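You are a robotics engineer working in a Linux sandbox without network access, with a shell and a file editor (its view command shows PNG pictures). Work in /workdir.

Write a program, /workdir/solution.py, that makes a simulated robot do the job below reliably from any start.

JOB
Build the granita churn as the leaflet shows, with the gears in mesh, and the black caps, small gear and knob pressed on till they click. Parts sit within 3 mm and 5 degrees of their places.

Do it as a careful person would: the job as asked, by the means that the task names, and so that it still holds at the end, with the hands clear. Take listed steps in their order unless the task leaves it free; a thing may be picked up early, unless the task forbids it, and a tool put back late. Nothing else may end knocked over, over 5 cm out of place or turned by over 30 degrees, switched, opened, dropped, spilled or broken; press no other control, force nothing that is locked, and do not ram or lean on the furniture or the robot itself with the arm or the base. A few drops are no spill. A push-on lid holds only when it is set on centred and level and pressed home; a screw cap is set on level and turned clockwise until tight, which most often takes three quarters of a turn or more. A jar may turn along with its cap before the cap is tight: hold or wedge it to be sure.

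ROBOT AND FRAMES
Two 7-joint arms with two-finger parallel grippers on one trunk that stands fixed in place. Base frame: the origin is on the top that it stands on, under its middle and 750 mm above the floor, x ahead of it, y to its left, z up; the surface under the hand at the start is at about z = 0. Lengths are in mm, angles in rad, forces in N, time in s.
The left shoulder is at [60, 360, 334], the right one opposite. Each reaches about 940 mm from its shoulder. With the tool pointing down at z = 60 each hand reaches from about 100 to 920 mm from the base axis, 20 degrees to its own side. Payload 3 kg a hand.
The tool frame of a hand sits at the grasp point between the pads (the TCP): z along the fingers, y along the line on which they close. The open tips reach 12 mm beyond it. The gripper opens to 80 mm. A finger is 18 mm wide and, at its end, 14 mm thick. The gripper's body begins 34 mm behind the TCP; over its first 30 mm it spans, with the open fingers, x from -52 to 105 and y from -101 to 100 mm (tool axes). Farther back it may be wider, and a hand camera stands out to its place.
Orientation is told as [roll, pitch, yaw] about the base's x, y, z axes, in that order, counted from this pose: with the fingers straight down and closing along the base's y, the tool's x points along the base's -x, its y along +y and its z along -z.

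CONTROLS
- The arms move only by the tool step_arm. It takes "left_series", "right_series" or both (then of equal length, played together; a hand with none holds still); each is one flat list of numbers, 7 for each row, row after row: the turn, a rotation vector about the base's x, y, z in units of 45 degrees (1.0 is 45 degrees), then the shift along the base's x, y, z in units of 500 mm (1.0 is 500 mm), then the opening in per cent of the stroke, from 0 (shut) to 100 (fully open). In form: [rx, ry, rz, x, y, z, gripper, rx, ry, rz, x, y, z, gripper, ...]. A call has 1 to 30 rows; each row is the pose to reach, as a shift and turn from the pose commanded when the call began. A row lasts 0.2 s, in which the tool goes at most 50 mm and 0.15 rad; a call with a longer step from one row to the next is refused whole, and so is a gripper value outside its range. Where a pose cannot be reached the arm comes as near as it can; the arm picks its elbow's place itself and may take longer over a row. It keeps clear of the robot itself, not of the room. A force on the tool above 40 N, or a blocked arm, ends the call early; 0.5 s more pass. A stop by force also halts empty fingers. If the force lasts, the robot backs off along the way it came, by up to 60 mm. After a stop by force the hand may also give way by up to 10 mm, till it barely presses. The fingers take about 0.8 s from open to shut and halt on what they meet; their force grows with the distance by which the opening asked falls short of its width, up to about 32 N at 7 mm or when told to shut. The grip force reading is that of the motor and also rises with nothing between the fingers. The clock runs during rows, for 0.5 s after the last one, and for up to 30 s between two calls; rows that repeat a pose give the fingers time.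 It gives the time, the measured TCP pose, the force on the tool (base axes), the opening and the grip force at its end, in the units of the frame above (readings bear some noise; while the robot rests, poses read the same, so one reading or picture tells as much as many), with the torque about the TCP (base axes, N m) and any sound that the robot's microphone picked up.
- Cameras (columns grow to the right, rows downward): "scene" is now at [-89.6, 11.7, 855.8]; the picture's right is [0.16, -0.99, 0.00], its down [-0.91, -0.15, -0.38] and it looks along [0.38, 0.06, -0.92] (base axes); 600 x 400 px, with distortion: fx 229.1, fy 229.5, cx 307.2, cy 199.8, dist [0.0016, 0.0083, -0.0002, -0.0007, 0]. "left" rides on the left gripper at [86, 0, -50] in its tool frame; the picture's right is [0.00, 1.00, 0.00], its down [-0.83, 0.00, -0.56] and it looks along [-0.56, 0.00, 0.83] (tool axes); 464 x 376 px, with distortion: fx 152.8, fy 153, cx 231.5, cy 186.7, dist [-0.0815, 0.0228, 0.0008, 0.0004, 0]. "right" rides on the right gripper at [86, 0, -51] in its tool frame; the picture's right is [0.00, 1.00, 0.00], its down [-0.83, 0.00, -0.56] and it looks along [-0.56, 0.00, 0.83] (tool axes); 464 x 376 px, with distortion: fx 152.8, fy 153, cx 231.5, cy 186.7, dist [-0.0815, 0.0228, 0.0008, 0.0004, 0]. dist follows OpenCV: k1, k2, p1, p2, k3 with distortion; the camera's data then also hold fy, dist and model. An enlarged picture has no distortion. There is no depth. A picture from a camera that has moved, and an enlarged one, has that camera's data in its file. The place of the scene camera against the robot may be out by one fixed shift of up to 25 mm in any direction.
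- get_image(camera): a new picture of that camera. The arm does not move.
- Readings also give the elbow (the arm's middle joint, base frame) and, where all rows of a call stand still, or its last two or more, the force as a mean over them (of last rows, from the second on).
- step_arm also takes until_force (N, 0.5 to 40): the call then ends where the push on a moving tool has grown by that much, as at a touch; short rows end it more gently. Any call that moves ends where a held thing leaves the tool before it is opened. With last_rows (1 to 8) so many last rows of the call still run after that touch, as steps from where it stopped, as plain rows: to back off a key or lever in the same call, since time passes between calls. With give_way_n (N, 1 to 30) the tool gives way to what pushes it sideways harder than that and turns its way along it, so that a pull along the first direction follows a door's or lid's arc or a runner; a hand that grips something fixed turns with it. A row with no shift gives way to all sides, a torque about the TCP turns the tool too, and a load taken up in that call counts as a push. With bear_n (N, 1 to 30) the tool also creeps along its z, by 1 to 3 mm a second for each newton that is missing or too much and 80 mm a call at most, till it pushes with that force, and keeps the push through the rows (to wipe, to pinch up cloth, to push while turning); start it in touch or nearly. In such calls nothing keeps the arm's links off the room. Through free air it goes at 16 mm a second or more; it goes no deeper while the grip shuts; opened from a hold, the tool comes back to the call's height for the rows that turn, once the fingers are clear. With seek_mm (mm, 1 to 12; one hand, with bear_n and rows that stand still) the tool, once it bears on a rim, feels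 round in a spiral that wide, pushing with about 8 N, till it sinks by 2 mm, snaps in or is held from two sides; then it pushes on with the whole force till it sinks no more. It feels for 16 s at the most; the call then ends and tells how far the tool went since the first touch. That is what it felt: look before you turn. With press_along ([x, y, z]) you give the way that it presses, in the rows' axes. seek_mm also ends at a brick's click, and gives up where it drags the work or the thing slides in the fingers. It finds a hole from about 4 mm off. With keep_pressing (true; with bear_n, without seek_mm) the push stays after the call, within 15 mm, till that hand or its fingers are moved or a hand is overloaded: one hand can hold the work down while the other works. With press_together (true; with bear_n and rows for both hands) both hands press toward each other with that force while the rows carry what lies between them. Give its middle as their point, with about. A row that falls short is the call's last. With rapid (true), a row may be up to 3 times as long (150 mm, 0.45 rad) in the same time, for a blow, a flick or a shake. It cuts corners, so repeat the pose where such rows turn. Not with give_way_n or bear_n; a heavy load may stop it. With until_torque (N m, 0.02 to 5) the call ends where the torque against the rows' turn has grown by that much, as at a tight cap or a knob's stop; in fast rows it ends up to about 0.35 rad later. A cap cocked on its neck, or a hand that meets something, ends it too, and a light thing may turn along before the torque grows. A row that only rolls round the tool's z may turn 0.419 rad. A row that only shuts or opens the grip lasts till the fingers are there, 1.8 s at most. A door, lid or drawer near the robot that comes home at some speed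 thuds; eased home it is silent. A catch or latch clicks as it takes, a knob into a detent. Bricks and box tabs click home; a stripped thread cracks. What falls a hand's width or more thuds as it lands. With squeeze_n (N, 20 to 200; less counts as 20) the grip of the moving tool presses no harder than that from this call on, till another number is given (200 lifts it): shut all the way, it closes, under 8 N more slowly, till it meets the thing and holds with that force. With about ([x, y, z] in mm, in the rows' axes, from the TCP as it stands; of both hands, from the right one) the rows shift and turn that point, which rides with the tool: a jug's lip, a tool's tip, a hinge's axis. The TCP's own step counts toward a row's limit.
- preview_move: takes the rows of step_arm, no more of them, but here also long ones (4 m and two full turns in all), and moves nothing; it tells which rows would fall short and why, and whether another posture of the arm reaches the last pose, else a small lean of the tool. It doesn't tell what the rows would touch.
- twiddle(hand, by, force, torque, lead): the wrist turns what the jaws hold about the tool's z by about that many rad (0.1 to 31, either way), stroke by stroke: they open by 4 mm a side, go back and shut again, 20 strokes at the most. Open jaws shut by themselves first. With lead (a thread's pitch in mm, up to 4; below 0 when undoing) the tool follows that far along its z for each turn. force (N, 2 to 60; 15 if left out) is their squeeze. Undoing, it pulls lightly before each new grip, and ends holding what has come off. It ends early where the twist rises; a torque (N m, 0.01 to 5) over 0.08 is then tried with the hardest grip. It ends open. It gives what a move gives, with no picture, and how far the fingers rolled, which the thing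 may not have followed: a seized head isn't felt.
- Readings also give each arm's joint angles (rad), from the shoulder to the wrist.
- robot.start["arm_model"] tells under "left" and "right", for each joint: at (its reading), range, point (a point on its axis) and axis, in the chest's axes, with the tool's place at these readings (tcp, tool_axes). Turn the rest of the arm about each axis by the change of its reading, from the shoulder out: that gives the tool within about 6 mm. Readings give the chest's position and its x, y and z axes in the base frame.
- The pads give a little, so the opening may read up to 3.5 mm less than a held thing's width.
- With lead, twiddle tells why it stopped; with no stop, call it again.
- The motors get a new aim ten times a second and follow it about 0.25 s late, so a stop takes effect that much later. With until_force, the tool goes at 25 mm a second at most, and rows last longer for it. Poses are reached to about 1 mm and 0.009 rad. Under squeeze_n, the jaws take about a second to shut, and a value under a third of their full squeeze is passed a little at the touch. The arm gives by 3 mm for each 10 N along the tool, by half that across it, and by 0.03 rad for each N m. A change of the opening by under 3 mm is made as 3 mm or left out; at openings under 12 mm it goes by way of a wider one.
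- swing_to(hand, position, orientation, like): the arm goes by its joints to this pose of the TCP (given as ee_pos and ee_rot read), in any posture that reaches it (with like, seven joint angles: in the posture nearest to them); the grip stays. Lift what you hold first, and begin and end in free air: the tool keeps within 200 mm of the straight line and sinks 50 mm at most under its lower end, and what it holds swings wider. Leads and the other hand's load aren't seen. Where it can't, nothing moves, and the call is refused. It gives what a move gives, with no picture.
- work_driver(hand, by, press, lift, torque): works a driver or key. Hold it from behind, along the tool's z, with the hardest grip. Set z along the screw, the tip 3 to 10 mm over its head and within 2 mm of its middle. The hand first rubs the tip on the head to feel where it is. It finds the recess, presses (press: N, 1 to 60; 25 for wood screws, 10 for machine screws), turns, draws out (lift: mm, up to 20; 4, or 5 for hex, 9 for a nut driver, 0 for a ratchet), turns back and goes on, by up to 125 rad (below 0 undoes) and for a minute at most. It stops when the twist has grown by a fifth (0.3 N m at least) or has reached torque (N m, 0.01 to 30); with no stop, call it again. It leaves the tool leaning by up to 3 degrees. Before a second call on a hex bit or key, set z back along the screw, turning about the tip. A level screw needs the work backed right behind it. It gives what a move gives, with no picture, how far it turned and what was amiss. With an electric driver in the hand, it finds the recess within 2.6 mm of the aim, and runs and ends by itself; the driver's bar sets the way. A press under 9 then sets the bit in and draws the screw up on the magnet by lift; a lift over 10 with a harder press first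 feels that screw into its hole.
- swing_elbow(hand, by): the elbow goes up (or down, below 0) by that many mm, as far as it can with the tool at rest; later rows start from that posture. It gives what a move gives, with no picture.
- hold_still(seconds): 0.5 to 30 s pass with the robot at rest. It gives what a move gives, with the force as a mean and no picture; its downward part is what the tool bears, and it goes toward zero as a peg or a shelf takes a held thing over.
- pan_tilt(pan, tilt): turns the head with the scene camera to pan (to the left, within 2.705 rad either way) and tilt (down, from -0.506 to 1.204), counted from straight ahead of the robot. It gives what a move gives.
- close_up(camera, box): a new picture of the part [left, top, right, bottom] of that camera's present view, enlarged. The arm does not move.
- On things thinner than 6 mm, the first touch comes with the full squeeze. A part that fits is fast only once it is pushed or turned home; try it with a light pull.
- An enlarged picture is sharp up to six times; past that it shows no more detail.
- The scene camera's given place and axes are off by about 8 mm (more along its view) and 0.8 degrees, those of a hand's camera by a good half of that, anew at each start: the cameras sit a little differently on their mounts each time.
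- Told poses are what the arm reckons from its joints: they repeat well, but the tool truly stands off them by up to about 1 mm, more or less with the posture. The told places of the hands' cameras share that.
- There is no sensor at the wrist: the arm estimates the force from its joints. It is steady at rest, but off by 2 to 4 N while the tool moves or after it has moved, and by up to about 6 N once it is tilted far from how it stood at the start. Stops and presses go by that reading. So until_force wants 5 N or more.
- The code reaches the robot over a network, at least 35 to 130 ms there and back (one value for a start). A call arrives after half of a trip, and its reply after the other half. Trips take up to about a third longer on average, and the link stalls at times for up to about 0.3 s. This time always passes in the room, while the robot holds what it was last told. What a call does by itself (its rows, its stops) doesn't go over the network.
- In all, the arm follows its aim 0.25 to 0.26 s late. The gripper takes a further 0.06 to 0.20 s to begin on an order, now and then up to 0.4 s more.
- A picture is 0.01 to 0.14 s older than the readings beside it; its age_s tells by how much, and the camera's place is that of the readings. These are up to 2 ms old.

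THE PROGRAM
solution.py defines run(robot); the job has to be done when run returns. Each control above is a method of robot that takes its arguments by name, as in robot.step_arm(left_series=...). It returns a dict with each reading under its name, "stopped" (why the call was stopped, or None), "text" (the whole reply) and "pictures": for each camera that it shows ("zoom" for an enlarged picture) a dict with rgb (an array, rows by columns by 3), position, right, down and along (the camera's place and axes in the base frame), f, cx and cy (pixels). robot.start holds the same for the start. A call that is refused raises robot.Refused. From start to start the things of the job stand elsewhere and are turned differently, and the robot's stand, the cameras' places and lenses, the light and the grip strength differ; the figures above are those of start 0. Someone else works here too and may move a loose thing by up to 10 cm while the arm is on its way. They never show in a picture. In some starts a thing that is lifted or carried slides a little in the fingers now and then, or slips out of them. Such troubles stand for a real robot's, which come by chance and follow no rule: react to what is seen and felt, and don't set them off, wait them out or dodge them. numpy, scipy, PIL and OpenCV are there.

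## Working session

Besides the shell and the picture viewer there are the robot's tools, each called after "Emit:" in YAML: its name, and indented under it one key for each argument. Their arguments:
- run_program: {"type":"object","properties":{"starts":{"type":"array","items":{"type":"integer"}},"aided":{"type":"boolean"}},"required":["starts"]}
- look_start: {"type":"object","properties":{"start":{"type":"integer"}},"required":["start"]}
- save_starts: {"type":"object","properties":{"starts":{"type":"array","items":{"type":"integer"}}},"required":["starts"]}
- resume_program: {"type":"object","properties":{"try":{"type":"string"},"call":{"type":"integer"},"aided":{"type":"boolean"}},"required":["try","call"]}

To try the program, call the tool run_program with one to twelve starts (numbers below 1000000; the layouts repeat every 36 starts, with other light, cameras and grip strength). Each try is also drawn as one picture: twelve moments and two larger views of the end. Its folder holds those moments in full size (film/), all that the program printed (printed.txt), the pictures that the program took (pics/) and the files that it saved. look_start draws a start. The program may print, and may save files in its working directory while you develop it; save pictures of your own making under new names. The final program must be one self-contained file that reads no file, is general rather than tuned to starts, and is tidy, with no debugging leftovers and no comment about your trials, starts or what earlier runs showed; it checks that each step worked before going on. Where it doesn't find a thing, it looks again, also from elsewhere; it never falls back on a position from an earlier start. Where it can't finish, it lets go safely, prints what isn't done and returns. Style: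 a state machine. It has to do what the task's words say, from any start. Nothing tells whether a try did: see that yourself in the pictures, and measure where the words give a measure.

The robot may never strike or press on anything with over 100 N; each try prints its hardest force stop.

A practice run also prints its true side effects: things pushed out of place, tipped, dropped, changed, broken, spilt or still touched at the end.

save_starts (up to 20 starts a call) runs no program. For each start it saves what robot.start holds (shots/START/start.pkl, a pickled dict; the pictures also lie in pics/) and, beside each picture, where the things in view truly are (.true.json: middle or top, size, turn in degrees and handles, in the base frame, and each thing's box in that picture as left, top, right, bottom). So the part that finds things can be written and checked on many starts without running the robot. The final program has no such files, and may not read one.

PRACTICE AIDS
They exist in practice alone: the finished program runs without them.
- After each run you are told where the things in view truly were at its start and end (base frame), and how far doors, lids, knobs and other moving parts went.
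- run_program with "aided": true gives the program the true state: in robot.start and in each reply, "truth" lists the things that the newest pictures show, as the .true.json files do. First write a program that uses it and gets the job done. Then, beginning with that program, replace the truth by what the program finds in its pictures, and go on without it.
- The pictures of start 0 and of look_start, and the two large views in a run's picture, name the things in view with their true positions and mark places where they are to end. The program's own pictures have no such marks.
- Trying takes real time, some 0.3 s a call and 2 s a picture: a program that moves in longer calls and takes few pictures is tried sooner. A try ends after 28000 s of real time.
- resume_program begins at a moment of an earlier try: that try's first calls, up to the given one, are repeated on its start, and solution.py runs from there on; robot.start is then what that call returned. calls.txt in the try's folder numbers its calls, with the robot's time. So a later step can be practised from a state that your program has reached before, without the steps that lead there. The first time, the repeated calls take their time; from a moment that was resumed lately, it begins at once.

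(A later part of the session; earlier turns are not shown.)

```bash
cd /workdir && cat src/d_fit.py src/e_arm.py
```

```text
# ---------------------------------------------------------------- pictures and the edge fitter

def camera_pose(picture):
    pose = np.eye(4)
    axes = np.stack([picture['right'], picture['down'], picture['along']], 1)
    pose[:3, :3] = Rotation.from_matrix(axes).as_matrix()
    pose[:3, 3] = picture['position']
    return pose


def sample(image, pixels):
    """The image's values at (column, row) positions of any array shape."""
    flat = np.asarray(pixels, np.float32).reshape(-1, 2)
    padded = np.zeros((-(-len(flat) // 512) * 512, 2), np.float32)
    padded[:len(flat)] = flat
    values = cv2.remap(image, padded.reshape(-1, 512, 2), None, cv2.INTER_LINEAR,
                       borderMode=cv2.BORDER_REPLICATE)
    return values.reshape((-1,) + image.shape[2:])[:len(flat)].reshape(np.shape(pixels)[:-1] + image.shape[2:])


def tones_of(rgb, floor):
    """Lightness and two colour differences, all as logarithms so that shade hardly alters the colour."""
    red, green, blue = np.moveaxis(np.log(rgb.astype(np.float32) + floor), 2, 0)
    return np.dstack([(red + green + blue) / 3, 1.2 * (red - green), 0.6 * (red + green) - 1.2 * blue])


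def wood_tone(tones, guess=(0.24, 0.5), spread=0.3):
    """The median tone of the pixels whose colour is near the guess; None if there are few."""
    pixels = tones[::4, ::4].reshape(-1, 3)
    for width in (spread, 0.1):
        near = pixels[norm(pixels[:, 1:] - guess) < width]
        if len(near) < 0.04 * len(pixels):
            return None
        tone = np.median(near, 0)
        guess = tone[1:]
    return tone


def window(values, limits, soft):
    return np.clip(np.minimum(values - limits[0], limits[1] - values) / soft + 0.5, 0, 1)


class View:
    """A picture without distortion, with its camera's pose and the (shape, pose) pairs in its way."""

    def __init__(self, picture, pose, blockers=(), wood=None):
        self.rgb, self.f = np.ascontiguousarray(picture['rgb']), picture['f']
        self.centre = np.array([picture['cx'], picture['cy']], float)
        self.pose, self.blockers = pose, list(blockers)
        self.size = np.array(self.rgb.shape[1::-1])
        if picture.get('dist') is not None:
            given = np.array([[self.f, 0, self.centre[0]], [0, picture['fy'], self.centre[1]], [0, 0, 1]])
            self.rgb = cv2.undistort(self.rgb, given, np.asarray(picture['dist'], float), None, self.matrix())
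        self.tones, self.wood = tones_of(self.rgb, 20), wood
        self.blurs, self.likenesses = {}, {}

    def colours(self):
        """Hue and saturation, with the wood as white balance, and lightness against the wood nearby."""
        tones = tones_of(cv2.GaussianBlur(self.rgb.astype(np.float32), (0, 0), 0.8), 8)
        wood = wood_tone(tones) if self.wood is None else wood_tone(tones, self.wood[1:], 0.12)
        if wood is not None:
            self.wood = wood
        elif self.wood is None:
            self.wood = np.array([np.median(tones[..., 0]), 0.24, 0.5])
        light, a, b = np.moveaxis(tones - self.wood.astype(np.float32), 2, 0)
        wooden = (np.hypot(a, b) < 0.12).astype(np.float32)
        nearby = cv2.blur(light * wooden, (61, 61)) / (cv2.blur(wooden, (61, 61)) + 0.03)
        return np.degrees(np.arctan2(b + 0.52, a + 0.26)) % 360, np.hypot(a + 0.26, b + 0.52), light - nearby

    def open(self):
        """Which pixels show the room, and not a blocker or the picture's blank rim."""
        pixels = np.stack(np.meshgrid(*[np.arange(1.5, extent, 4) for extent in self.size]), -1)
        shown = self.shows(origin(self.pose) + 200 * self.rays(pixels.reshape(-1, 2)), 4.0).reshape(pixels.shape[:2])
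        shown = np.kron(shown, np.ones((4, 4), bool))[:self.size[1], :self.size[0]]
        return shown & ndimage.binary_erosion(self.rgb.any(2), iterations=2)

    def likeness(self, paint):
        """0 to 1 for each pixel: how much it looks like the paint."""
        if paint not in self.likenesses:
            shares = [window(*each) for each in zip(self.colours, paint, (8, 0.14, 0.25))]
            self.likenesses[paint] = np.prod(shares, 0).astype(np.float32)
        return self.likenesses[paint]

    def matrix(self):
        return np.array([[self.f, 0, self.centre[0]], [0, self.f, self.centre[1]], [0, 0, 1]])

    def project(self, points):
        local = (np.asarray(points, float) - self.pose[:3, 3]) @ self.pose[:3, :3]
        return self.centre + self.f * local[..., :2] / np.maximum(local[..., 2:], 1.0)

    def contains(self, pixels, border=3):
        return ((pixels >= border) & (pixels <= self.size - 1 - border)).all(-1)

    def rays(self, pixels):
        flat = (np.asarray(pixels, float) - self.centre) / self.f
        return np.concatenate([flat, np.ones_like(flat[..., :1])], -1) @ self.pose[:3, :3].T

    def on_level(self, pixels, z):
        """Where the pixels' rays meet the level z."""
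        rays = self.rays(pixels)
        return origin(self.pose) + rays * (z - self.pose[2, 3]) / np.minimum(rays[..., 2:], -1e-3)

    def pixel_size(self, point):
        return max((point - origin(self.pose)) @ self.pose[:3, 2], 20.0) / self.f

    def blurred(self, sigma):
        sigma = round(sigma, 1)
        if sigma not in self.blurs:
            self.blurs[sigma] = cv2.GaussianBlur(self.tones, (0, 0), sigma)
        return self.blurs[sigma]

    def shows(self, points, margin=1.5):
        """Which points (base frame) lie in the picture with no blocker before them."""
        shown = self.contains(self.project(points))
        for shape, pose in self.blockers:
            back = inverse(pose)
            shown[shown] = ~shape.hides(carry(back, points[shown]), carry(back, origin(self.pose)), margin)
        return shown


def edge_normals(shape, pose, view, points, directions):
    """The edges' normals in the picture, and the change of tone to be expected along each."""
    pixels = view.project(carry(pose, points))
    normals = unit(view.project(carry(pose, points + 0.1 * directions)) - pixels)[:, ::-1] * (1, -1)
    if shape.paint.tint is None:
        return normals, np.zeros((len(points), 3))
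    back, step = inverse(pose), np.clip(0.7 / view.pixel_size(origin(pose)), 1, 4) * normals
    sides = carry(back, origin(view.pose) + view.rays(np.vstack([pixels + step, pixels - step])))
    ahead, behind = shape.shows_paint(sides, carry(back, origin(view.pose))).reshape(2, -1).astype(float)
    return normals, np.outer(ahead - behind, unit(np.array(shape.paint.tint, float)))


def visible_edges(shape, pose, view, spacing=5.0):
    """The shape's edge points (own frame) that the view should show, with what edge_normals() tells."""
    eye = carry(inverse(pose), origin(view.pose))
    points, directions = shape.edges(eye, spacing * view.pixel_size(origin(pose)))
    keep = view.shows(carry(pose, points))
    keep[keep] = ~shape.hides(points[keep], eye)
    if not keep.any():
        return points[keep], np.zeros((0, 2)), np.zeros((0, 3))
    return (points[keep], *edge_normals(shape, pose, view, points[keep], directions[keep]))


def edge_strength(change, expected):
    """0 to 1: how much a change of tone looks like an edge; one of the wrong sense counts little."""
    size = norm(change)
    sense = (change * expected).sum(-1) / np.maximum(size, 1e-6)
    return size / (size + 0.05) * np.clip(0.8 + 2 * sense, 0.1, 1)


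def nearest_edges(view, pixels, normals, expected, reach):
    """For each pixel, the offset along its normal to the likeliest edge, and that edge's strength."""
    blur = max(0.7, reach / 6)
    offsets = np.arange(-reach - blur, reach + 1.2 * blur, blur / 2)
    lines = pixels[:, None] + offsets[:, None] * normals[:, None]
    along = normals[:, None, ::-1] * (1, -1)
    profile = np.mean([sample(view.blurred(blur), lines + side * along) for side in (-1.5, 0, 1.5)], 0)
    change = profile[:, 2:] - profile[:, :-2]
    slope = norm(change)
    before, here, after = slope[:, :-2], slope[:, 1:-1], slope[:, 2:]
    places = offsets[2:-2] + blur / 4 * (after - before) / np.maximum(2 * here - before - after, 1e-9)
    peaks = (here > before) & (here >= after) & (here > 0.01)
    strength = peaks * edge_strength(change[:, 1:-1], expected[:, None])
    best = (strength * np.exp(-np.minimum((1.5 * places / reach) ** 2, 20))).argmax(1)
    rows = np.arange(len(pixels))
    return places[rows, best] * (strength[rows, best] > 0), strength[rows, best]


def best_step(shape, pose, views, steps, blur):
    """The pose after the one of `steps` (as for nudged) that lays its edges best on the views'."""
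    steps = np.asarray(steps, float)
    turns = Rotation.from_rotvec(steps[:, 3:]).as_matrix()
    score = np.zeros(len(steps))
    for view in views:
        points, normals, expected = visible_edges(shape, pose, view, 4.0)
        every = slice(None, None, len(points) // 160 + 1)
        points, normals, expected = points[every], normals[every], expected[every]
        if len(points):
            pixels = view.project(carry(pose, points @ turns.transpose(0, 2, 1) + steps[:, None, :3]))
            image = view.blurred(blur)
            change = sample(image, pixels + normals * blur / 2) - sample(image, pixels - normals * blur / 2)
            score += (edge_strength(change, expected) * view.contains(pixels)).mean(1)
    return nudged(pose, steps[score.argmax()])


def search(shape, pose, views, span, pitch=3.0):
    """Tries all poses within `span` (as for nudged) of the given one, about `pitch` pixels apart."""
    size = np.mean([view.pixel_size(origin(pose)) for view in views])
    extent = norm(shape.edges(Z * 1e3, 10.0)[0][:, :2]).max()
    scale = np.r_[np.ones(3), np.full(3, extent)] / size
    while np.prod(2 * np.ceil(span * scale / pitch) + 1) > 4000:
        pitch *= 1.15
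    axes = [np.linspace(-out, out, 2 * int(np.ceil(out * each / pitch)) + 1) for out, each in zip(span, scale)]
    pose = best_step(shape, pose, views, list(itertools.product(*axes)), 0.6 * pitch)
    return search(shape, pose, views, (np.asarray(span) > 0) * pitch / scale) if pitch > 4.5 else pose


def pixel_slopes(view, pose, points, normals):
    """How far each edge point moves along its normal for a small nudge of the shape, and of the camera."""
    to_camera = inverse(view.pose) @ pose
    local = carry(to_camera, points)
    pull = view.f / local[:, 2:] * np.c_[normals, -(normals * local[:, :2]).sum(1) / local[:, 2]]
    own = pull @ to_camera[:3, :3]
    return np.hstack([own, np.cross(points, own), -pull, -np.cross(local, pull)])


def fit(shape, pose, views, freedom, reaches=(8, 5, 3, 2, 2), camera_freedom=np.zeros(6)):
    """Refines a pose on the views' edges; `freedom` is how far it may be out, as for nudged().

    With `camera_freedom` the views' own poses are refined too, all by the same nudge.
    Returns the pose and the share of the shape's edges that the pictures bear out.
    """
    freedom = np.r_[freedom, camera_freedom].astype(float)
    free = np.flatnonzero(freedom)
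    total, support = np.zeros(12), 0.0
    for reach in reaches:
        rows, misses, weights = [], [], []
        for view in views:
            points, normals, expected = visible_edges(shape, pose, view)
            if len(points):
                offsets, strength = nearest_edges(view, view.project(carry(pose, points)), normals, expected, reach)
                rows.append(pixel_slopes(view, pose, points, normals)[:, free])
                misses.append(offsets)
                weights.append(strength)
        if sum(map(len, misses)) < 12:
            return pose, 0.0
        rows, misses, weights = np.vstack(rows), np.concatenate(misses), np.concatenate(weights)
        prior = 4.0 / freedom[free] ** 2
        step = np.zeros(len(free))
        for width in reach * np.array([0.6, 0.4, 0.3, 0.25, 0.25]):
            trust = weights / (1 + ((misses - rows @ step) / width) ** 2) ** 2
            step = np.linalg.solve(rows.T * trust @ rows + np.diag(prior),
                                   rows.T * trust @ misses - prior * total[free])
        support = np.mean((weights > 0.2) & (np.abs(misses - rows @ step) < 1.2))
        change = np.zeros(12)
        change[free] = step
        pose, total = nudged(pose, change[:6]), total + change
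        for view in views:
            view.pose = nudged(view.pose, change[6:])
    return pose, float(support)


def evidence(shape, pose, view):
    """How far a view bears a pose out: by the edges, by the paint, and how much of the shape it shows."""
    points, normals, expected = visible_edges(shape, pose, view)
    if len(points) < 8:
        return 0.0, 0.0, 0.0
    offsets, strength = nearest_edges(view, view.project(carry(pose, points)), normals, expected, 3)
    support = np.mean((strength > 0.2) * np.clip(2 - np.abs(offsets) / 0.9, 0, 1))
    outline = view.project(carry(pose, shape.skin))
    low, high = outline.min(0), outline.max(0)
    pitch = (high - low).max() / 22
    pixels = np.stack(np.meshgrid(*[np.arange(a - 3 * pitch, b + 3 * pitch, pitch) for a, b in zip(low, high)]), -1)
    back, eye = inverse(pose), origin(view.pose)
    depth = view.pixel_size(carry(pose, shape.skin.mean(0))) * view.f
    sights = (eye + view.rays(pixels) * depth).reshape(-1, 3)
    inside = shape.shows_paint(carry(back, sights), carry(back, eye)).reshape(pixels.shape[:2])
    around = ndimage.binary_dilation(inside, iterations=3) & ~ndimage.binary_dilation(inside)
    shown = view.shows(sights).reshape(inside.shape)
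    like = sample(view.likeness(shape.paint), pixels)
    inner, outer = [like[mask & shown].sum() / max((mask & shown).sum(), 1) for mask in (inside, around)]
    return float(support), float(inner - 0.7 * outer), (inside & shown).sum() / max(inside.sum(), 1)

# ---------------------------------------------------------------- the arms' geometry

UPPER_ARM, FOREARM, WRIST = np.array([82.5, 0, 316]), np.array([-82.5, 0, 384]), np.array([-88.0, 0, 207])
MAST_BALLS = np.array([(21 - 0.2 * z, 0, z, 22) for z in range(120, 800, 30)] + [(-110, 0, 850, 80)], float)
# Balls (x, y, z, radius) around each link of the right arm, in that link's frame.
LINK_BALLS = [np.array(balls, float) for balls in (
    [(0, 0, 110, 62), (0, 0, 190, 62), (30, 0, 265, 62), (82.5, 50, 316, 62), (82.5, -50, 316, 62)],
    [(-70, 0, 60, 62), (-82.5, 0, 130, 60), (-82.5, 0, 195, 58)],
    [(0, 55, -130, 45), (0, 75, -65, 42), (0, 60, 0, 60)],
    [(0, 0, 0, 56), (-88, 0, -35, 50), (-88, 0, 20, 50), (-88, 0, 75, 48)],
    [(0, y, -68, 40) for y in (-70, -25, 25, 70)] + [(90, 0, -68, 26), (-40, 0, -65, 28),
                                                     (0, 45, -12, 26), (0, -45, -12, 26), (0, 0, -10, 24)])]
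UPPER_BALLS, HAND_BALLS = len(LINK_BALLS[0]), len(LINK_BALLS[-1])


def about_z(angles):
    cos, sin, zero = np.cos(angles), np.sin(angles), np.zeros_like(angles)
    return np.stack([cos, -sin, zero, sin, cos, zero, zero, zero, zero + 1], -1).reshape(zero.shape + (3, 3))


def about_y(angles):
    cos, sin, zero = np.cos(angles), np.sin(angles), np.zeros_like(angles)
    return np.stack([cos, zero, sin, zero, zero + 1, zero, -sin, zero, cos], -1).reshape(zero.shape + (3, 3))


def ball_gaps(balls, others):
    """The least gap between each set of `balls` and the `others`."""
    apart = norm(balls[..., None, :3] - others[:, :3]) - balls[..., None, 3] - others[:, 3]
    return apart.min((-2, -1))


class Arm:
    """Kinematics of one arm; the left one is the mirror image of the right."""

    def __init__(self, model, chest):
        self.side = np.sign(model['axis'][0][2])
        self.signs = np.where(np.arange(7) % 2, 1.0, self.side)
        self.shoulder = np.add(model['point'][0], chest)
        self.limits = np.array(model['range'])
        x, y, top = self.shoulder
        self.column = np.array([(x, y, z, 66) for z in np.arange(40, top - 30, 50)]
                               + [(x, y, top, 90), (x - 80, y, 45, 85)])

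    def links(self, joints):
        """The (origin, axes) of the upper arm, elbow, forearm, wrist and tool."""
        q = np.moveaxis(np.asarray(joints, float) * self.signs, -1, 0)
        upper = about_z(q[0]) @ about_y(q[1]) @ about_z(q[2])
        lower = upper @ about_y(q[3])
        fore = lower @ about_z(q[4])
        hand = fore @ about_y(q[5])
        elbow = self.shoulder + upper @ UPPER_ARM
        wrist = elbow + lower @ FOREARM
        return [(self.shoulder + 0 * elbow, upper), (elbow, lower), (wrist, fore), (wrist, hand),
                (wrist + hand @ WRIST, hand @ about_z(q[6]))]

    def tool(self, joints):
        pose = np.eye(4)
        pose[:3, 3], pose[:3, :3] = self.links(joints)[-1]
        return pose

    def balls(self, joints, load=np.zeros((0, 4))):
        """Balls around the moving links, and around the `load` (tool frame), for each posture."""
        sets = []
        mirrored = [balls * (1, self.side, 1, 1) for balls in LINK_BALLS]
        for (place, axes), balls in zip(self.links(joints), mirrored[:-1] + [np.vstack([load, mirrored[-1]])]):
            centres = place[..., None, :] + balls[:, :3] @ np.swapaxes(axes, -1, -2)
            sets.append(np.concatenate([centres, np.broadcast_to(balls[:, 3:], centres.shape[:-1] + (1,))], -1))
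        return np.concatenate(sets, -2)

    def postures(self, pose, count=90):
        """All ways to reach a pose: four branches for each of `count` last-joint angles; NaN where none."""
        last = np.linspace(*self.limits[6], count + 2)[1:-1] * self.side
        hand = pose[:3, :3] @ about_z(-last)
        wrist = origin(pose) - self.shoulder - hand @ WRIST
        in_hand = np.einsum('nji,nj->ni', hand, wrist)
        a, b = norm(UPPER_ARM), norm(FOREARM)
        branches = []
        with np.errstate(invalid='ignore'):
            bend = (np.arccos(((wrist ** 2).sum(1) - a * a - b * b) / (2 * a * b))
                    + np.arctan2(UPPER_ARM[0], UPPER_ARM[2]) - np.arctan2(FOREARM[0], FOREARM[2]))
            in_lower = about_y(-bend) @ UPPER_ARM + FOREARM
            spread = np.arccos(in_lower[:, 2] / np.hypot(in_hand[:, 0], in_hand[:, 2]))
            for flip in (1, -1):
                nod = wrap(flip * spread - np.arctan2(in_hand[:, 0], in_hand[:, 2]) - 1.3) + 1.3
                in_fore = np.einsum('nij,nj->ni', about_y(nod), in_hand)
                twist = wrap(np.arctan2(0 * bend, in_lower[:, 0]) - np.arctan2(in_fore[:, 1], in_fore[:, 0]))
                upper = hand @ about_y(-nod) @ about_z(-twist) @ about_y(-bend)
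                for lean in (1, -1):
                    branches.append(np.stack([np.arctan2(lean * upper[:, 1, 2], lean * upper[:, 0, 2]),
                                              lean * np.arccos(np.clip(upper[:, 2, 2], -1, 1)),
                                              np.arctan2(lean * upper[:, 2, 1], -lean * upper[:, 2, 0]),
                                              bend, twist, nod, last], 1))
        return np.vstack(branches) * self.signs

    def slack(self, joints):
        """How far each joint is from its stops; a stretched elbow counts as at a stop."""
        low = np.where(np.arange(7) == 3, 0.62, self.limits[:, 0])
        return np.minimum(joints - low, self.limits[:, 1] - joints)


class Room:
    """What an arm has to keep clear of: small balls on things, the bench, the walls and the rest of the robot."""

    def __init__(self, things, walls, trunk, robot_balls):
        self.things = np.vstack([things, as_balls(trunk.skin, 4.0)])
        self.walls, self.trunk, self.robot_balls = np.array(walls), trunk, robot_balls
        self.tree = cKDTree(self.things[:, :3])

    def around_hand(self, pose, gap):
        """The room left around the gripper; the fingertips may come close to the bench."""
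        corners = carry(pose, hand_corners(round(gap)))
        if corners[:8, 2].min() < 0.8:
            return -1.0
        room = min(30.0, corners[8:, 2].min(), (self.walls - corners[:, :2]).min())
        near = self.things[self.tree.query_ball_point(carry(pose, Z * -55), 150)]
        local = carry(inverse(pose), near[:, :3])
        close = (np.abs(local[:, 0] - 28) < 115) & (local[:, 2] < 42)
        return (hand_shape(round(gap)).distance(local[close]) - near[close, 3]).min(initial=room)

    def around_points(self, points):
        apart, index = self.tree.query(points, distance_upper_bound=200)
        return apart - self.things[np.minimum(index, len(self.things) - 1), 3]

    def around_arm(self, arm, joints, load=np.zeros((0, 4)), with_hand=True):
        """The room left around the arm in each posture."""
        balls = arm.balls(joints, load)
        tested = balls if with_hand else balls[..., :-HAND_BALLS - len(load), :]
        room = np.min([self.around_points(tested[..., :3]), tested[..., 2], (self.walls - tested[..., :2]).min(-1)], 0)
        return np.min([(room - tested[..., 3]).min(-1), ball_gaps(balls, self.robot_balls),
                       ball_gaps(balls[..., UPPER_BALLS + 1:, :], arm.column) + 8], 0)

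    def around_trunk(self, points):
        return self.trunk.distance(points).min()

    def best_posture(self, arm, poses, bound=np.inf):
        """The cost of the best way through `poses`, and its posture at the first; None if none is within `bound`."""
        joints = np.stack([arm.postures(pose) for pose in poses], 1)
        with np.errstate(invalid='ignore'):
            joints = joints[(arm.slack(joints) > 0.03).all((1, 2))]
        smooth = np.abs(np.diff(joints[..., 3:], axis=1)).max((1, 2), initial=0) < 0.8
        joints = joints[smooth]
        cost = (joints ** 2 @ (0.04, 0, 0.4, 0, 0.15, 0, 0)).mean(1)
        cost += 6 * np.maximum(0.25 - arm.slack(joints), 0).sum(2).max(1)
        order = cost.argsort()[:min(40, (cost < bound).sum())]
        if not len(order):
            return None
        room = self.around_arm(arm, joints[order], with_hand=False).min(1)
        cost = np.where(room > 12, cost[order] + np.maximum(60 - room, 0) / 25, np.inf)
        return (cost.min(), joints[order[cost.argmin()], 0]) if cost.min() < bound else None

    def routes(self, arm, start, goal, load):
        """Yields clear ways between two postures as lists of postures, the shorter ones first."""
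        ends = self.around_arm(arm, np.array([start, goal]), load)

        def clear(way):
            joints = np.vstack([np.linspace(a, b, 2 + int(np.abs(b - a).max() / 0.04)) for a, b in zip(way, way[1:])])
            needed = np.min([np.full(len(joints), 30.0)] + [room - 4 + 40 * np.abs(joints - end)[:, :6].max(1)
                                                            for end, room in zip((start, goal), ends)], 0)
            return (self.around_arm(arm, joints, load) > needed).all()

        def lifted(joints, amount):
            change = amount * np.array([0, -0.5, 0, 0, 0, 0.5, 0]) + (amount > 0.6) * np.array([0, 0, 0, -0.3, 0, 0.3, 0])
            return np.clip(joints + change, arm.limits[:, 0] + 0.1, arm.limits[:, 1] - 0.1)

        ways = [[start, goal]]
        for amount in (0.3, 0.6, 1.0):
            ways.append([start, lifted((start + goal) / 2, amount), goal])
            ways.append([start, lifted(start, amount), lifted(goal, amount), goal])
        for first, lean, bend in itertools.product(np.arange(-1.6, 1.7, 0.4), (-0.5, 0.0), (1.7, 2.2)):
            via = np.array([first, lean, 0, bend, 0, PI - lean - bend, (start[6] + goal[6]) / 2])
            ways += [[start, via, goal], [start, lifted(start, 0.5), via, lifted(goal, 0.5), goal]]
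        ways.sort(key=lambda way: norm(np.diff(way, axis=0)[:, :6]).sum())
        return (way[1:] for way in ways if clear(way))
```

```bash
cd /workdir && cat src/f_hand.py src/g_kit.py src/h_survey.py
```

```text
# ---------------------------------------------------------------- driving the hands

class Trouble(Exception):
    """A step did not go as planned; the state machine decides what to do about it."""


class NoWay(Trouble):
    """An arm found no clear way to where it should go."""


class Hand:
    """One arm with its gripper and camera."""

    STROKE = 80.0

    def __init__(self, robot, name):
        self.robot, self.name, self.reading = robot, name, robot.start
        self.arm = Arm(robot.start['arm_model'][name], robot.start['chest position'])
        self.lens = robot.start['pictures'][name]
        self.mounts = [inverse(self.pose) @ camera_pose(self.lens)]
        self.correction, self.aimed = np.eye(4), False
        self.opening = self.STROKE
        self.load = np.zeros((0, 4))
        self.clicks, self.wood = 0, None

    @property
    def pose(self):
        pose = shift(*self.reading[self.name + '_ee_pos'])
        pose[:3, :3] = Rotation.from_euler('xyz', self.reading[self.name + '_ee_rot']).as_matrix()
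        return pose @ POINTING_DOWN

    @property
    def joints(self):
        return np.array(self.reading[self.name + '_joint angles'])

    @property
    def gap(self):
        return self.reading[self.name + '_finger_gap']

    @property
    def force(self):
        return np.array(self.reading[self.name + '_force'])

    @property
    def mount(self):
        """Where the camera is told to sit on the tool, averaged over the readings."""
        mount = shift(*np.median([origin(pose) for pose in self.mounts], 0))
        mount[:3, :3] = Rotation.from_matrix([pose[:3, :3] for pose in self.mounts]).mean().as_matrix()
        return mount

    def note(self, reading):
        self.reading = reading
        self.clicks += 'click' in reading['text'].lower()
        return reading

    def series(self, steps):
        return {self.name + '_series': [float(value) for step in steps for value in (
            *np.divide(step[3:], PI / 4), *np.divide(step[:3], 500), 100 * self.opening / self.STROKE)]}

    def can_follow(self, poses):
        """Whether the robot itself finds the way through these poses in reach."""
        steps = [np.r_[origin(pose) - origin(self.pose), rotvec_between(self.pose, pose)] for pose in poses]
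        return 'every row is in reach' in self.robot.preview_move(**self.series(steps))['text']

    def rows(self, steps, **options):
        """Plays steps (shift, turn) from the commanded pose; tells whether all of them were played."""
        reading = self.note(self.robot.step_arm(**self.series(steps), **options))
        if any('out of reach' in key for key in reading):
            raise Trouble(f'the {self.name} arm fell short of its pose')
        return not reading['stopped']

    def slide(self, way, turning=(0, 0, 0), pace=30.0, **options):
        """Moves the tool by `way` in a straight line, `pace` mm to a row; tells whether nothing stopped it."""
        count = max(1, int(np.ceil(max(norm(way) / pace, norm(turning) / 0.11))))
        step = np.r_[way, turning] / count
        return all(self.rows(np.outer(np.arange(1, min(30, count - done) + 1), step), **options)
                   for done in range(0, count, 30))

    def move(self, pose, **options):
        if not self.slide(origin(pose) - origin(self.pose), rotvec_between(self.pose, pose), **options):
            raise Trouble(f'the {self.name} hand was stopped on its way')

    def align(self, pose, reach=40.0, **options):
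        """Moves to a pose and takes up what the arm lags, for points within `reach` of the tool."""
        for _ in range(4):
            self.move(pose, **options)
            if norm(origin(pose) - origin(self.pose)) + reach * norm(rotvec_between(self.pose, pose)) < 0.4:
                break

    def grip(self, opening, **options):
        self.opening = float(np.clip(opening, 0, self.STROKE))
        self.rows(np.zeros((1, 6)), **options)

    def wait(self, seconds=0.5):
        self.note(self.robot.hold_still(seconds=seconds))

    def travel(self, goal, room):
        """Goes by the joints to a posture, on a way that is clear of the room."""
        for _ in range(3):
            start = self.joints
            for way in itertools.islice(room.routes(self.arm, start, goal, self.load), 4):
                try:
                    for begin, end in zip([start] + way, way):
                        count = int(np.ceil(np.abs(end - begin)[:6].max() / 1.0 + 1e-6))
                        for joints in np.linspace(begin, end, count + 1)[1:]:
                            self.swing(joints)
                    return
                except self.robot.Refused:
                    if np.abs(self.joints - start).max() > 0.05:
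                        break
            else:
                break
        raise NoWay(f'the {self.name} arm found no clear way')

    def swing(self, joints):
        pose = self.arm.tool(joints)
        angles = Rotation.from_matrix((pose @ POINTING_DOWN)[:3, :3]).as_euler('xyz')
        reading = self.note(self.robot.swing_to(hand=self.name, position=origin(pose).tolist(),
                                                orientation=angles.tolist(), like=joints.tolist()))
        if reading['stopped']:
            raise Trouble(f'the {self.name} arm was stopped on its way: {reading["stopped"]}')

    def view(self, picture):
        told = camera_pose(picture)
        self.mounts = self.mounts[-40:] + [inverse(self.pose) @ told]
        tool = told @ inverse(self.mount)
        view = View(picture, told @ self.correction, [(hand_shape(round(self.gap)), tool)], self.wood)
        view.hand, view.told, view.tool = self, told, tool
        return view

    def look_wide(self):
        return self.view(self.robot.get_image(camera=self.name)['pictures'][self.name])

    def look(self, box):
        box = [int(round(value)) for value in box]
        return self.view(self.robot.close_up(camera=self.name, box=box)['pictures']['zoom'])

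    def look_at(self, points, margin):
        """An enlarged picture that takes in the points and `margin` mm around them."""
        lens = self.lens
        local = carry(inverse(self.pose @ self.mount @ self.correction), np.atleast_2d(points))
        depth = np.maximum(local[:, 2:], 30)
        flat = np.clip(local[:, :2] / depth, -1.6, 1.6)
        square = (flat ** 2).sum(1, keepdims=True)
        bulge = 1 + lens['dist'][0] * square + lens['dist'][1] * square ** 2
        pixels = (lens['cx'], lens['cy']) + lens['f'] * flat * bulge
        extra = lens['f'] * margin / depth * np.sqrt(1 + square)
        size = np.array(lens['rgb'].shape[1::-1])
        low, high = (pixels - extra).min(0), (pixels + extra).max(0)
        half = size / 2 * np.clip(((high - low) / size).max(), 1 / 6, 1)
        middle = np.clip((low + high) / 2, half, size - half)
        return self.look(np.r_[middle - half, middle + half])


# ---------------------------------------------------------------- how the parts lie, are held and go together

CELL = 3.0
BENCH = np.stack(np.meshgrid(np.arange(-20, 790, CELL), np.arange(-1000, 790, CELL), indexing='ij'), -1)
PAD = np.array([(x, 0, z) for x in np.linspace(-9, 9, 19) for z in np.linspace(-7, 11.7, 19)])
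LEANS = ((0.0, 0.0), (0.2, 0.5), (-0.2, 0.6), (0.4, 1.0), (-0.4, 1.2), (0.6, 1.8))

Grasp = collections.namedtuple('Grasp', 'pose width cost')


def pinches(width, tip, top, headings, leans=LEANS, x=0.0, y=0.0, cost=0.0):
    """Grasps with the fingertips at the height `tip`, and the pads, as far as they lie below `top`, around (x, y)."""
    grasps = []
    for heading, (lean, lean_cost) in itertools.product(headings, leans):
        pad = carry(tool_at(0, 0, 0, heading, lean), PAD)
        z = tip - pad[:, 2].min()
        middle = pad[pad[:, 2] + z < top].mean(0)
        grasps.append(Grasp(tool_at(x - middle[0], y - middle[1], z, heading, lean), width, cost + lean_cost))
    return grasps


def spins(period):
    """The turns after which a thing is the same again; a period of 0 stands for a round thing."""
    return np.arange(0, 2 * PI - 0.01, period or PI / 12)


class Rest:
    """A way in which a part lies on the bench; `pose` is the part's pose in a frame on the bench below it.

    It is looked for at the height `level`. It is the same again after a turn by `period`,
    and nearly the same after one by `alike`.
    """

    def __init__(self, shape, level, period, grasps, alike=None, pose=np.eye(4)):
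        self.shape, self.level, self.pose = shape.moved(pose), level, pose
        self.period, self.alike = period, alike or period
        self.grasps = sorted(grasps, key=lambda grasp: grasp.cost)
        self.radius = norm(self.shape.skin[:, :2]).max()

    def stencil(self):
        """Weights, a millimetre apart, that respond to the paint as it shows from straight above."""
        reach = np.arange(-np.ceil(self.radius) - 21, np.ceil(self.radius) + 22)
        points = np.stack(np.meshgrid(reach, reach, [0], indexing='ij'), -1).reshape(-1, 3)
        inside = np.concatenate([self.shape.shows_paint(chunk, Z * 1e5) for chunk in np.array_split(points, 20)])
        apart = ndimage.distance_transform_edt(~inside.reshape(len(reach), -1))
        inside, around = apart < 1.5, (apart > 6) & (apart < 20)
        return (inside / inside.sum() - 0.9 * around / around.sum()).astype(np.float32)

    def response(self, share, yaw):
        size = len(self.stencil)
        cells = 2 * int(size / CELL / 2) + 1
        warp = cv2.getRotationMatrix2D((size // 2, size // 2), np.degrees(yaw), 1 / CELL)
        warp[:, 2] += cells // 2 - size // 2
        weights = cv2.warpAffine(cv2.GaussianBlur(self.stencil, (0, 0), CELL / 2), warp, (cells, cells))
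        return cv2.filter2D(share, -1, weights * CELL ** 2, borderType=cv2.BORDER_REPLICATE)


# Built in, a part is the same again after a turn by `period`.
Kind = collections.namedtuple('Kind', 'name shape period rests')


def upright(name, shape, level, period, grasps, alike=None):
    return Kind(name, shape, period, [Rest(shape, level, period, grasps, alike)])


def knob_kind():
    """The knob lies on its side: a hand that leans one way takes it, and leans the other way to set it on."""
    shape, lying = knob_shape(), shift(-16.5, 0, 8.5) @ turn(Y * np.radians(88))
    grasps = (pinches(18, 1.4, 15.6, [0], ((PI / 4, 0.0), (0.65, 0.4), (0.92, 0.6)), x=2.5)
              + pinches(18, 1.4, 15.6, [0, PI], LEANS[:5], cost=1.0))
    return Kind('knob', shape, 0, [Rest(shape, 9, 2 * PI, grasps, PI, lying)])


STAND = upright('stand', stand_shape(), 80, PI, [])
PACK = upright('chiller pack', pack_shape(), 80, PI,
               pinches(20, 81.5, 92, [0]) + pinches(66, 81.5, 92, [PI / 2], cost=0.2))
CAN = upright('can', can_shape(), 103, 0, pinches(2.1, 95.7, 105, [0, PI], y=40.9))
PADDLE = upright('paddle', paddle_shape(), 70, PI / 2, pinches(10, 110, 134, np.arange(4) * PI / 8))
LID = upright('lid', lid_shape(), 9, 0, pinches(28, 17, 27, [0]))
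BRIDGE = upright('bridge', bridge_shape(), 6, 2 * PI,
                 pinches(30, 1.4, 9, [0, PI]) + pinches(30, 1.4, 9, [0, PI], x=25, cost=0.8)
                 + pinches(30, 1.4, 9, [0, PI], x=-25, cost=0.8), PI)
CAP = upright('cap', cap_shape(), 12, 0, pinches(20, 4, 16, [0]))
SMALL_GEAR = upright('small gear', small_gear_shape(), 10, PI / 6, pinches(17, 13.2, 20.5, [0, PI / 12]))
LARGE_GEAR = upright('large gear', large_gear_shape(), 8, 2 * PI,
                     pinches(51, 1.6, 11, CRANK_TO_TOOTH + PI / 24 + spins(PI / 12)), PI / 12)
KNOB = knob_kind()

# The leaflet's steps. A part goes to the place `at` on its `base`, at the height `z` and the turn `yaw`
# in the stand's frame. It first meets something `lead` mm above that, and is pressed home with `push` N.
Step = collections.namedtuple('Step', 'kind base at z yaw lead push clicks')
STEPS = (
    [Step(PACK, STAND, carry(pose, -Y * SLOT_Y)[:2], FLOOR_Z, yaw_of(pose), 79, 7, False) for pose in QUARTERS]
    + [Step(CAN, STAND, (0, 0), FLOOR_Z, 0, 94, 7, False),
       Step(PADDLE, CAN, (0, 0), 16, 0, 96, 7, False),
       Step(LID, PADDLE, (0, 0), 104, 0, 62, 12, False),
       Step(BRIDGE, STAND, (0, 0), BRIDGE_Z, 0, 25, 10, False)]
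    + [Step(CAP, STAND, (side * POST_X, 0), 149.5, 0, 14, 28, True) for side in (1, -1)]
    + [Step(SMALL_GEAR, PADDLE, (0, 0), 150.5, np.radians(11.4), 15, 28, True),
       Step(LARGE_GEAR, BRIDGE, (AXLE_X, 0), 150.5, -PI / 2, 16, 7, False),
       Step(KNOB, LARGE_GEAR, (CRANK_RADIUS, 0), 162.5, 0, 14, 28, True)])


class Part:
    """A part of the kit. Its pose is told in the frame of its `holder`: the bench (None), a hand or the stand."""

    def __init__(self, kind, rest, spot):
        self.kind, self.shape = kind, kind.shape
        self.lay(rest, spot)

    def lay(self, rest, spot):
        self.rest, self.holder, self.local = rest, None, spot @ rest.pose

    def attach(self, holder, pose):
        self.holder, self.local = holder, inverse(holder.pose) @ pose

    @property
    def pose(self):
        return self.local if self.holder is None else self.holder.pose @ self.local

    @property
    def spot(self):
        return self.pose @ inverse(self.rest.pose)

    @property
    def skin(self):
        return carry(self.pose, self.shape.skin)


# ---------------------------------------------------------------- choosing a grasp and the ways to and from it

# The poses of a way lead from free air down to the `end`-th of the poses that were on offer.
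Way = collections.namedtuple('Way', 'cost poses posture end')
NEAR = 35.0


def opening_for(grasp):
    return min(Hand.STROKE, grasp.width + 14)


def tightness(room):
    return 2.5 * np.exp(-room / 7) if room > 1.5 else np.inf


def best_way(room, arm, ends, gap, rise, load, bound):
    """The cheapest way down to one of the `ends` (cost, tool pose), with `load` (points) in the hand on part of it."""
    best = None
    for index, (cost, end) in sorted(enumerate(ends), key=lambda each: each[1][0]):
        if cost >= bound:
            break
        trunk = np.array([(0, 0), arm.shoulder[:2], arm.shoulder[:2] * (1, -1)])
        outward = min(origin(end)[:2] - trunk, key=norm)
        for drift in (0, 70) if norm(outward) < 240 else (0,):
            near, hover = raised(end, NEAR), shift(*drift * unit(outward), rise) @ end
            found = room.best_posture(arm, [hover, near, end], bound - cost - drift / 300)
            passed = [shift(*(origin(hover) - origin(near)) * share) @ near for share in np.linspace(0, 1, 6)]
            if found and (norm(outward) >= 240 or all(
                    room.around_hand(pose, gap) > 6 and room.around_trunk(carry(pose, load)) > 5 for pose in passed)):
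                bound = cost + drift / 300 + found[0]
                best = Way(bound, [hover, near, end], found[1], index)
    return best


# ---------------------------------------------------------------- finding the parts on the bench

def paint_map(views, paint, level):
    """For each cell of the bench, the share of the views that show the paint at that height over it."""
    points = np.concatenate([BENCH, np.full(BENCH.shape[:2] + (1,), level)], -1)
    total, count = np.zeros((2,) + BENCH.shape[:2], np.float32)
    for view in views:
        pixels = view.project(points)
        seen = view.contains(pixels)
        total[seen] += sample(view.likeness(paint), pixels[seen])
        count += seen
    return total / (count + 0.5)


def proposals(rest, views, count):
    """The likeliest poses of a part, judged by its paint alone."""
    share = paint_map(views, rest.shape.paint, rest.level)
    yaws = np.arange(0, min(rest.alike, PI), 0.2 if rest.radius < 60 else 0.1) if rest.alike > 1 else [0.0]
    scores = np.array([rest.response(share, yaw) for yaw in yaws])
    best, poses = scores.max(0), []
    while len(poses) < count and best.max() > 0.08:
        cell = np.unravel_index(best.argmax(), best.shape)
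        poses.append(standing(*BENCH[cell], 0, yaws[scores[:, cell[0], cell[1]].argmax()]))
        best[norm(BENCH - BENCH[cell]) < np.clip(1.3 * rest.radius, 20, 42)] = 0
    return poses


def merit(shape, pose, views):
    """0 to 1: how well the two best views bear a pose out."""
    marks = sorted(support * np.sqrt(max(paint, 0)) * min(1.0, 1.5 * shown)
                   for support, paint, shown in (evidence(shape, pose, view) for view in views))
    return float(np.mean(marks[-2:])) if marks else 0.0


def settle(rest, spot, views, span=8.0):
    """Fits a part that lies on the bench within `span` of a spot; returns the true spot and its merit."""
    shape, middle = rest.shape, carry(spot, rest.shape.skin.mean(0))
    views = sorted((view for view in views if view.contains(view.project(middle), 8)),
                   key=lambda view: norm(origin(view.pose) - middle))[:4]
    if not views:
        return spot, 0.0
    freedom = np.array([span, span, 0, 0, 0, min(0.25, 1.2 * span / rest.radius) * (rest.alike > 1)])
    spot = fit(shape, search(shape, spot, views, freedom), views, freedom, (4, 3, 2, 2))[0]
    if 0 < rest.alike < 1 and views[0].pixel_size(middle) < 0.8:
        freedom = np.array([1, 1, 0, 0, 0, rest.alike / 2])
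        spot = fit(shape, search(shape, spot, views, freedom, 1.5), views, freedom, (3, 2, 2))[0]
    spots = [spot @ turn(Z * yaw) for yaw in np.arange(0.0, rest.period - 0.01, rest.alike)] if rest.period else [spot]
    if len(spots) == 2:
        spots[1] = fit(shape, spots[1], views, freedom, (5, 3, 2, 2))[0]
    merits = [merit(shape, each, views) for each in spots]
    return spots[np.argmax(merits)], max(merits)


def candidates(kind, views, count):
    """The (merit, rest, spot) at which a kind of part may lie, the best first."""
    found = [(mark, rest, spot) for rest in kind.rests
             for spot, mark in (settle(rest, guess, views) for guess in proposals(rest, views, count + 4))]
    return sorted(found, key=lambda each: -each[0])


def overlap(a, b):
    return a.shape.distance(carry(inverse(a.pose), b.skin)).min() < -2


def badge_side(pose, views):
    """Above 0 if the stand's yellow badge shows on the pose's -y side, below 0 if on the other; 0 if unseen."""
    vote = 0.0
    for side, view in itertools.product((1, -1), views):
        points = carry(pose, [(x, -74 * side, 43 + z) for x in (-8, 0, 8) for z in (-8, 0, 8)])
        facing = unit(origin(view.pose) - points[4]) @ pose[:3, 1] * -side
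        if facing > 0.15 and view.shows(points).all():
            yellow, teal = (sample(view.likeness(paint), view.project(points)).mean() for paint in (YELLOW, TEAL))
            vote += side * facing * (2 * yellow - teal)
    return vote


# ---------------------------------------------------------------- mapping everything else

def level_warp(view, z):
    """The homography from (x, y) at the height z to the view's pixels."""
    back = inverse(view.pose)
    return view.matrix() @ np.c_[back[:3, :2], back[:3, 2] * z + back[:3, 3]]


def raised_points(view, others):
    """Points that stand off the bench, found by sweeping a level upward till the views agree."""
    def plain(each):
        tones = each.blurred(0.6) - (each.wood[0], 0, 0)
        return np.where(each.open[..., None], tones, 9).astype(np.float32)

    levels, size = np.arange(0, 300, 4.0), tuple(view.size)
    own, theirs = plain(view), [plain(other) for other in others]
    slopes = [cv2.blur(np.abs(cv2.Sobel(view.blurred(0.8), -1, *way)).sum(2), (5, 5)) for way in ((1, 0), (0, 1))]
    rows, columns = np.nonzero((np.minimum(*slopes) > 0.12) & (view.likeness(WOOD) < 0.5)
                               & ndimage.binary_erosion(view.open, iterations=3))
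    costs = []
    for z in levels:
        back, each = np.linalg.inv(level_warp(view, z)), []
        for other, tones in zip(others, theirs):
            warped = cv2.warpPerspective(tones, level_warp(other, z) @ back, size,
                                         flags=cv2.INTER_LINEAR | cv2.WARP_INVERSE_MAP, borderValue=(9, 9, 9))
            change = np.minimum(cv2.transform(cv2.absdiff(warped, own), np.ones((1, 3))), 0.5)
            each.append(cv2.blur(change, (7, 7))[rows, columns])
        costs.append(np.sort(each, 0)[:2].mean(0))
    costs = np.array(costs)
    height, least = levels[costs.argmin(0)], costs.min(0)
    rival = np.where(np.abs(levels[:, None] - height) > 15, costs, 1).min(0)
    sure = (least < 0.2) & (least < 0.75 * rival) & (height > 10) & (height < levels[-1])
    return view.on_level(np.c_[columns, rows][sure], height[sure, None])


def obstacle_points(views):
    """Points on whatever stands on the bench; each is borne out by two views."""
    clouds = []
    for view in views:
        others = sorted(views, key=lambda other: norm(origin(other.pose) - origin(view.pose)))[1:5]
        clouds.append(thinned(raised_points(view, others), 5.0))
    points = np.vstack(clouds)
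    votes = sum(cKDTree(cloud).query_ball_point(points, 10.0, return_length=True) >= 3 for cloud in clouds if len(cloud))
    return thinned(points[votes >= 2], 6.0)


def bench_limits(views):
    """How far the bench was seen to reach ahead and to the left; walls may begin there."""
    wooden = ndimage.binary_opening(paint_map(views, WOOD, 0) > 0.4, iterations=5)
    labels = ndimage.label(wooden)[0]
    return BENCH[labels == np.bincount(labels[wooden]).argmax()].max(0)


def clutter(points, parts):
    """Balls on the things that are not parts of the kit.

    The cameras miss thin upright pieces, so a low thing of some size is taken to be as tall as the can.
    """
    points = points[cKDTree(np.vstack([part.skin for part in parts])).query(points)[0] > 14]
    cells = np.round((points[:, :2] - BENCH[0, 0]) / 8).astype(int)
    keep = ((cells >= 0) & (cells < 250)).all(1)
    heights = np.zeros((250, 250))
    np.maximum.at(heights, tuple(cells[keep].T), points[keep, 2])
    labels, count = ndimage.label(ndimage.binary_dilation(heights > 0))
    balls = [np.zeros((0, 3))]
    for label in range(1, count + 1):
        footprint = ndimage.binary_erosion(ndimage.binary_fill_holes(labels == label))
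        tall = np.percentile(heights[footprint], 90) > 150
        for cell in np.argwhere(footprint) if footprint.sum() >= 12 else []:
            top = heights[tuple(cell)] if tall else max(heights[tuple(cell)], 100)
            balls.append([(*(BENCH[0, 0] + 8 * cell), z) for z in np.arange(top, 0, -10)[:3 if tall else None]])
    return as_balls(np.vstack([each for each in balls if len(each)] or balls), 6.0)
```

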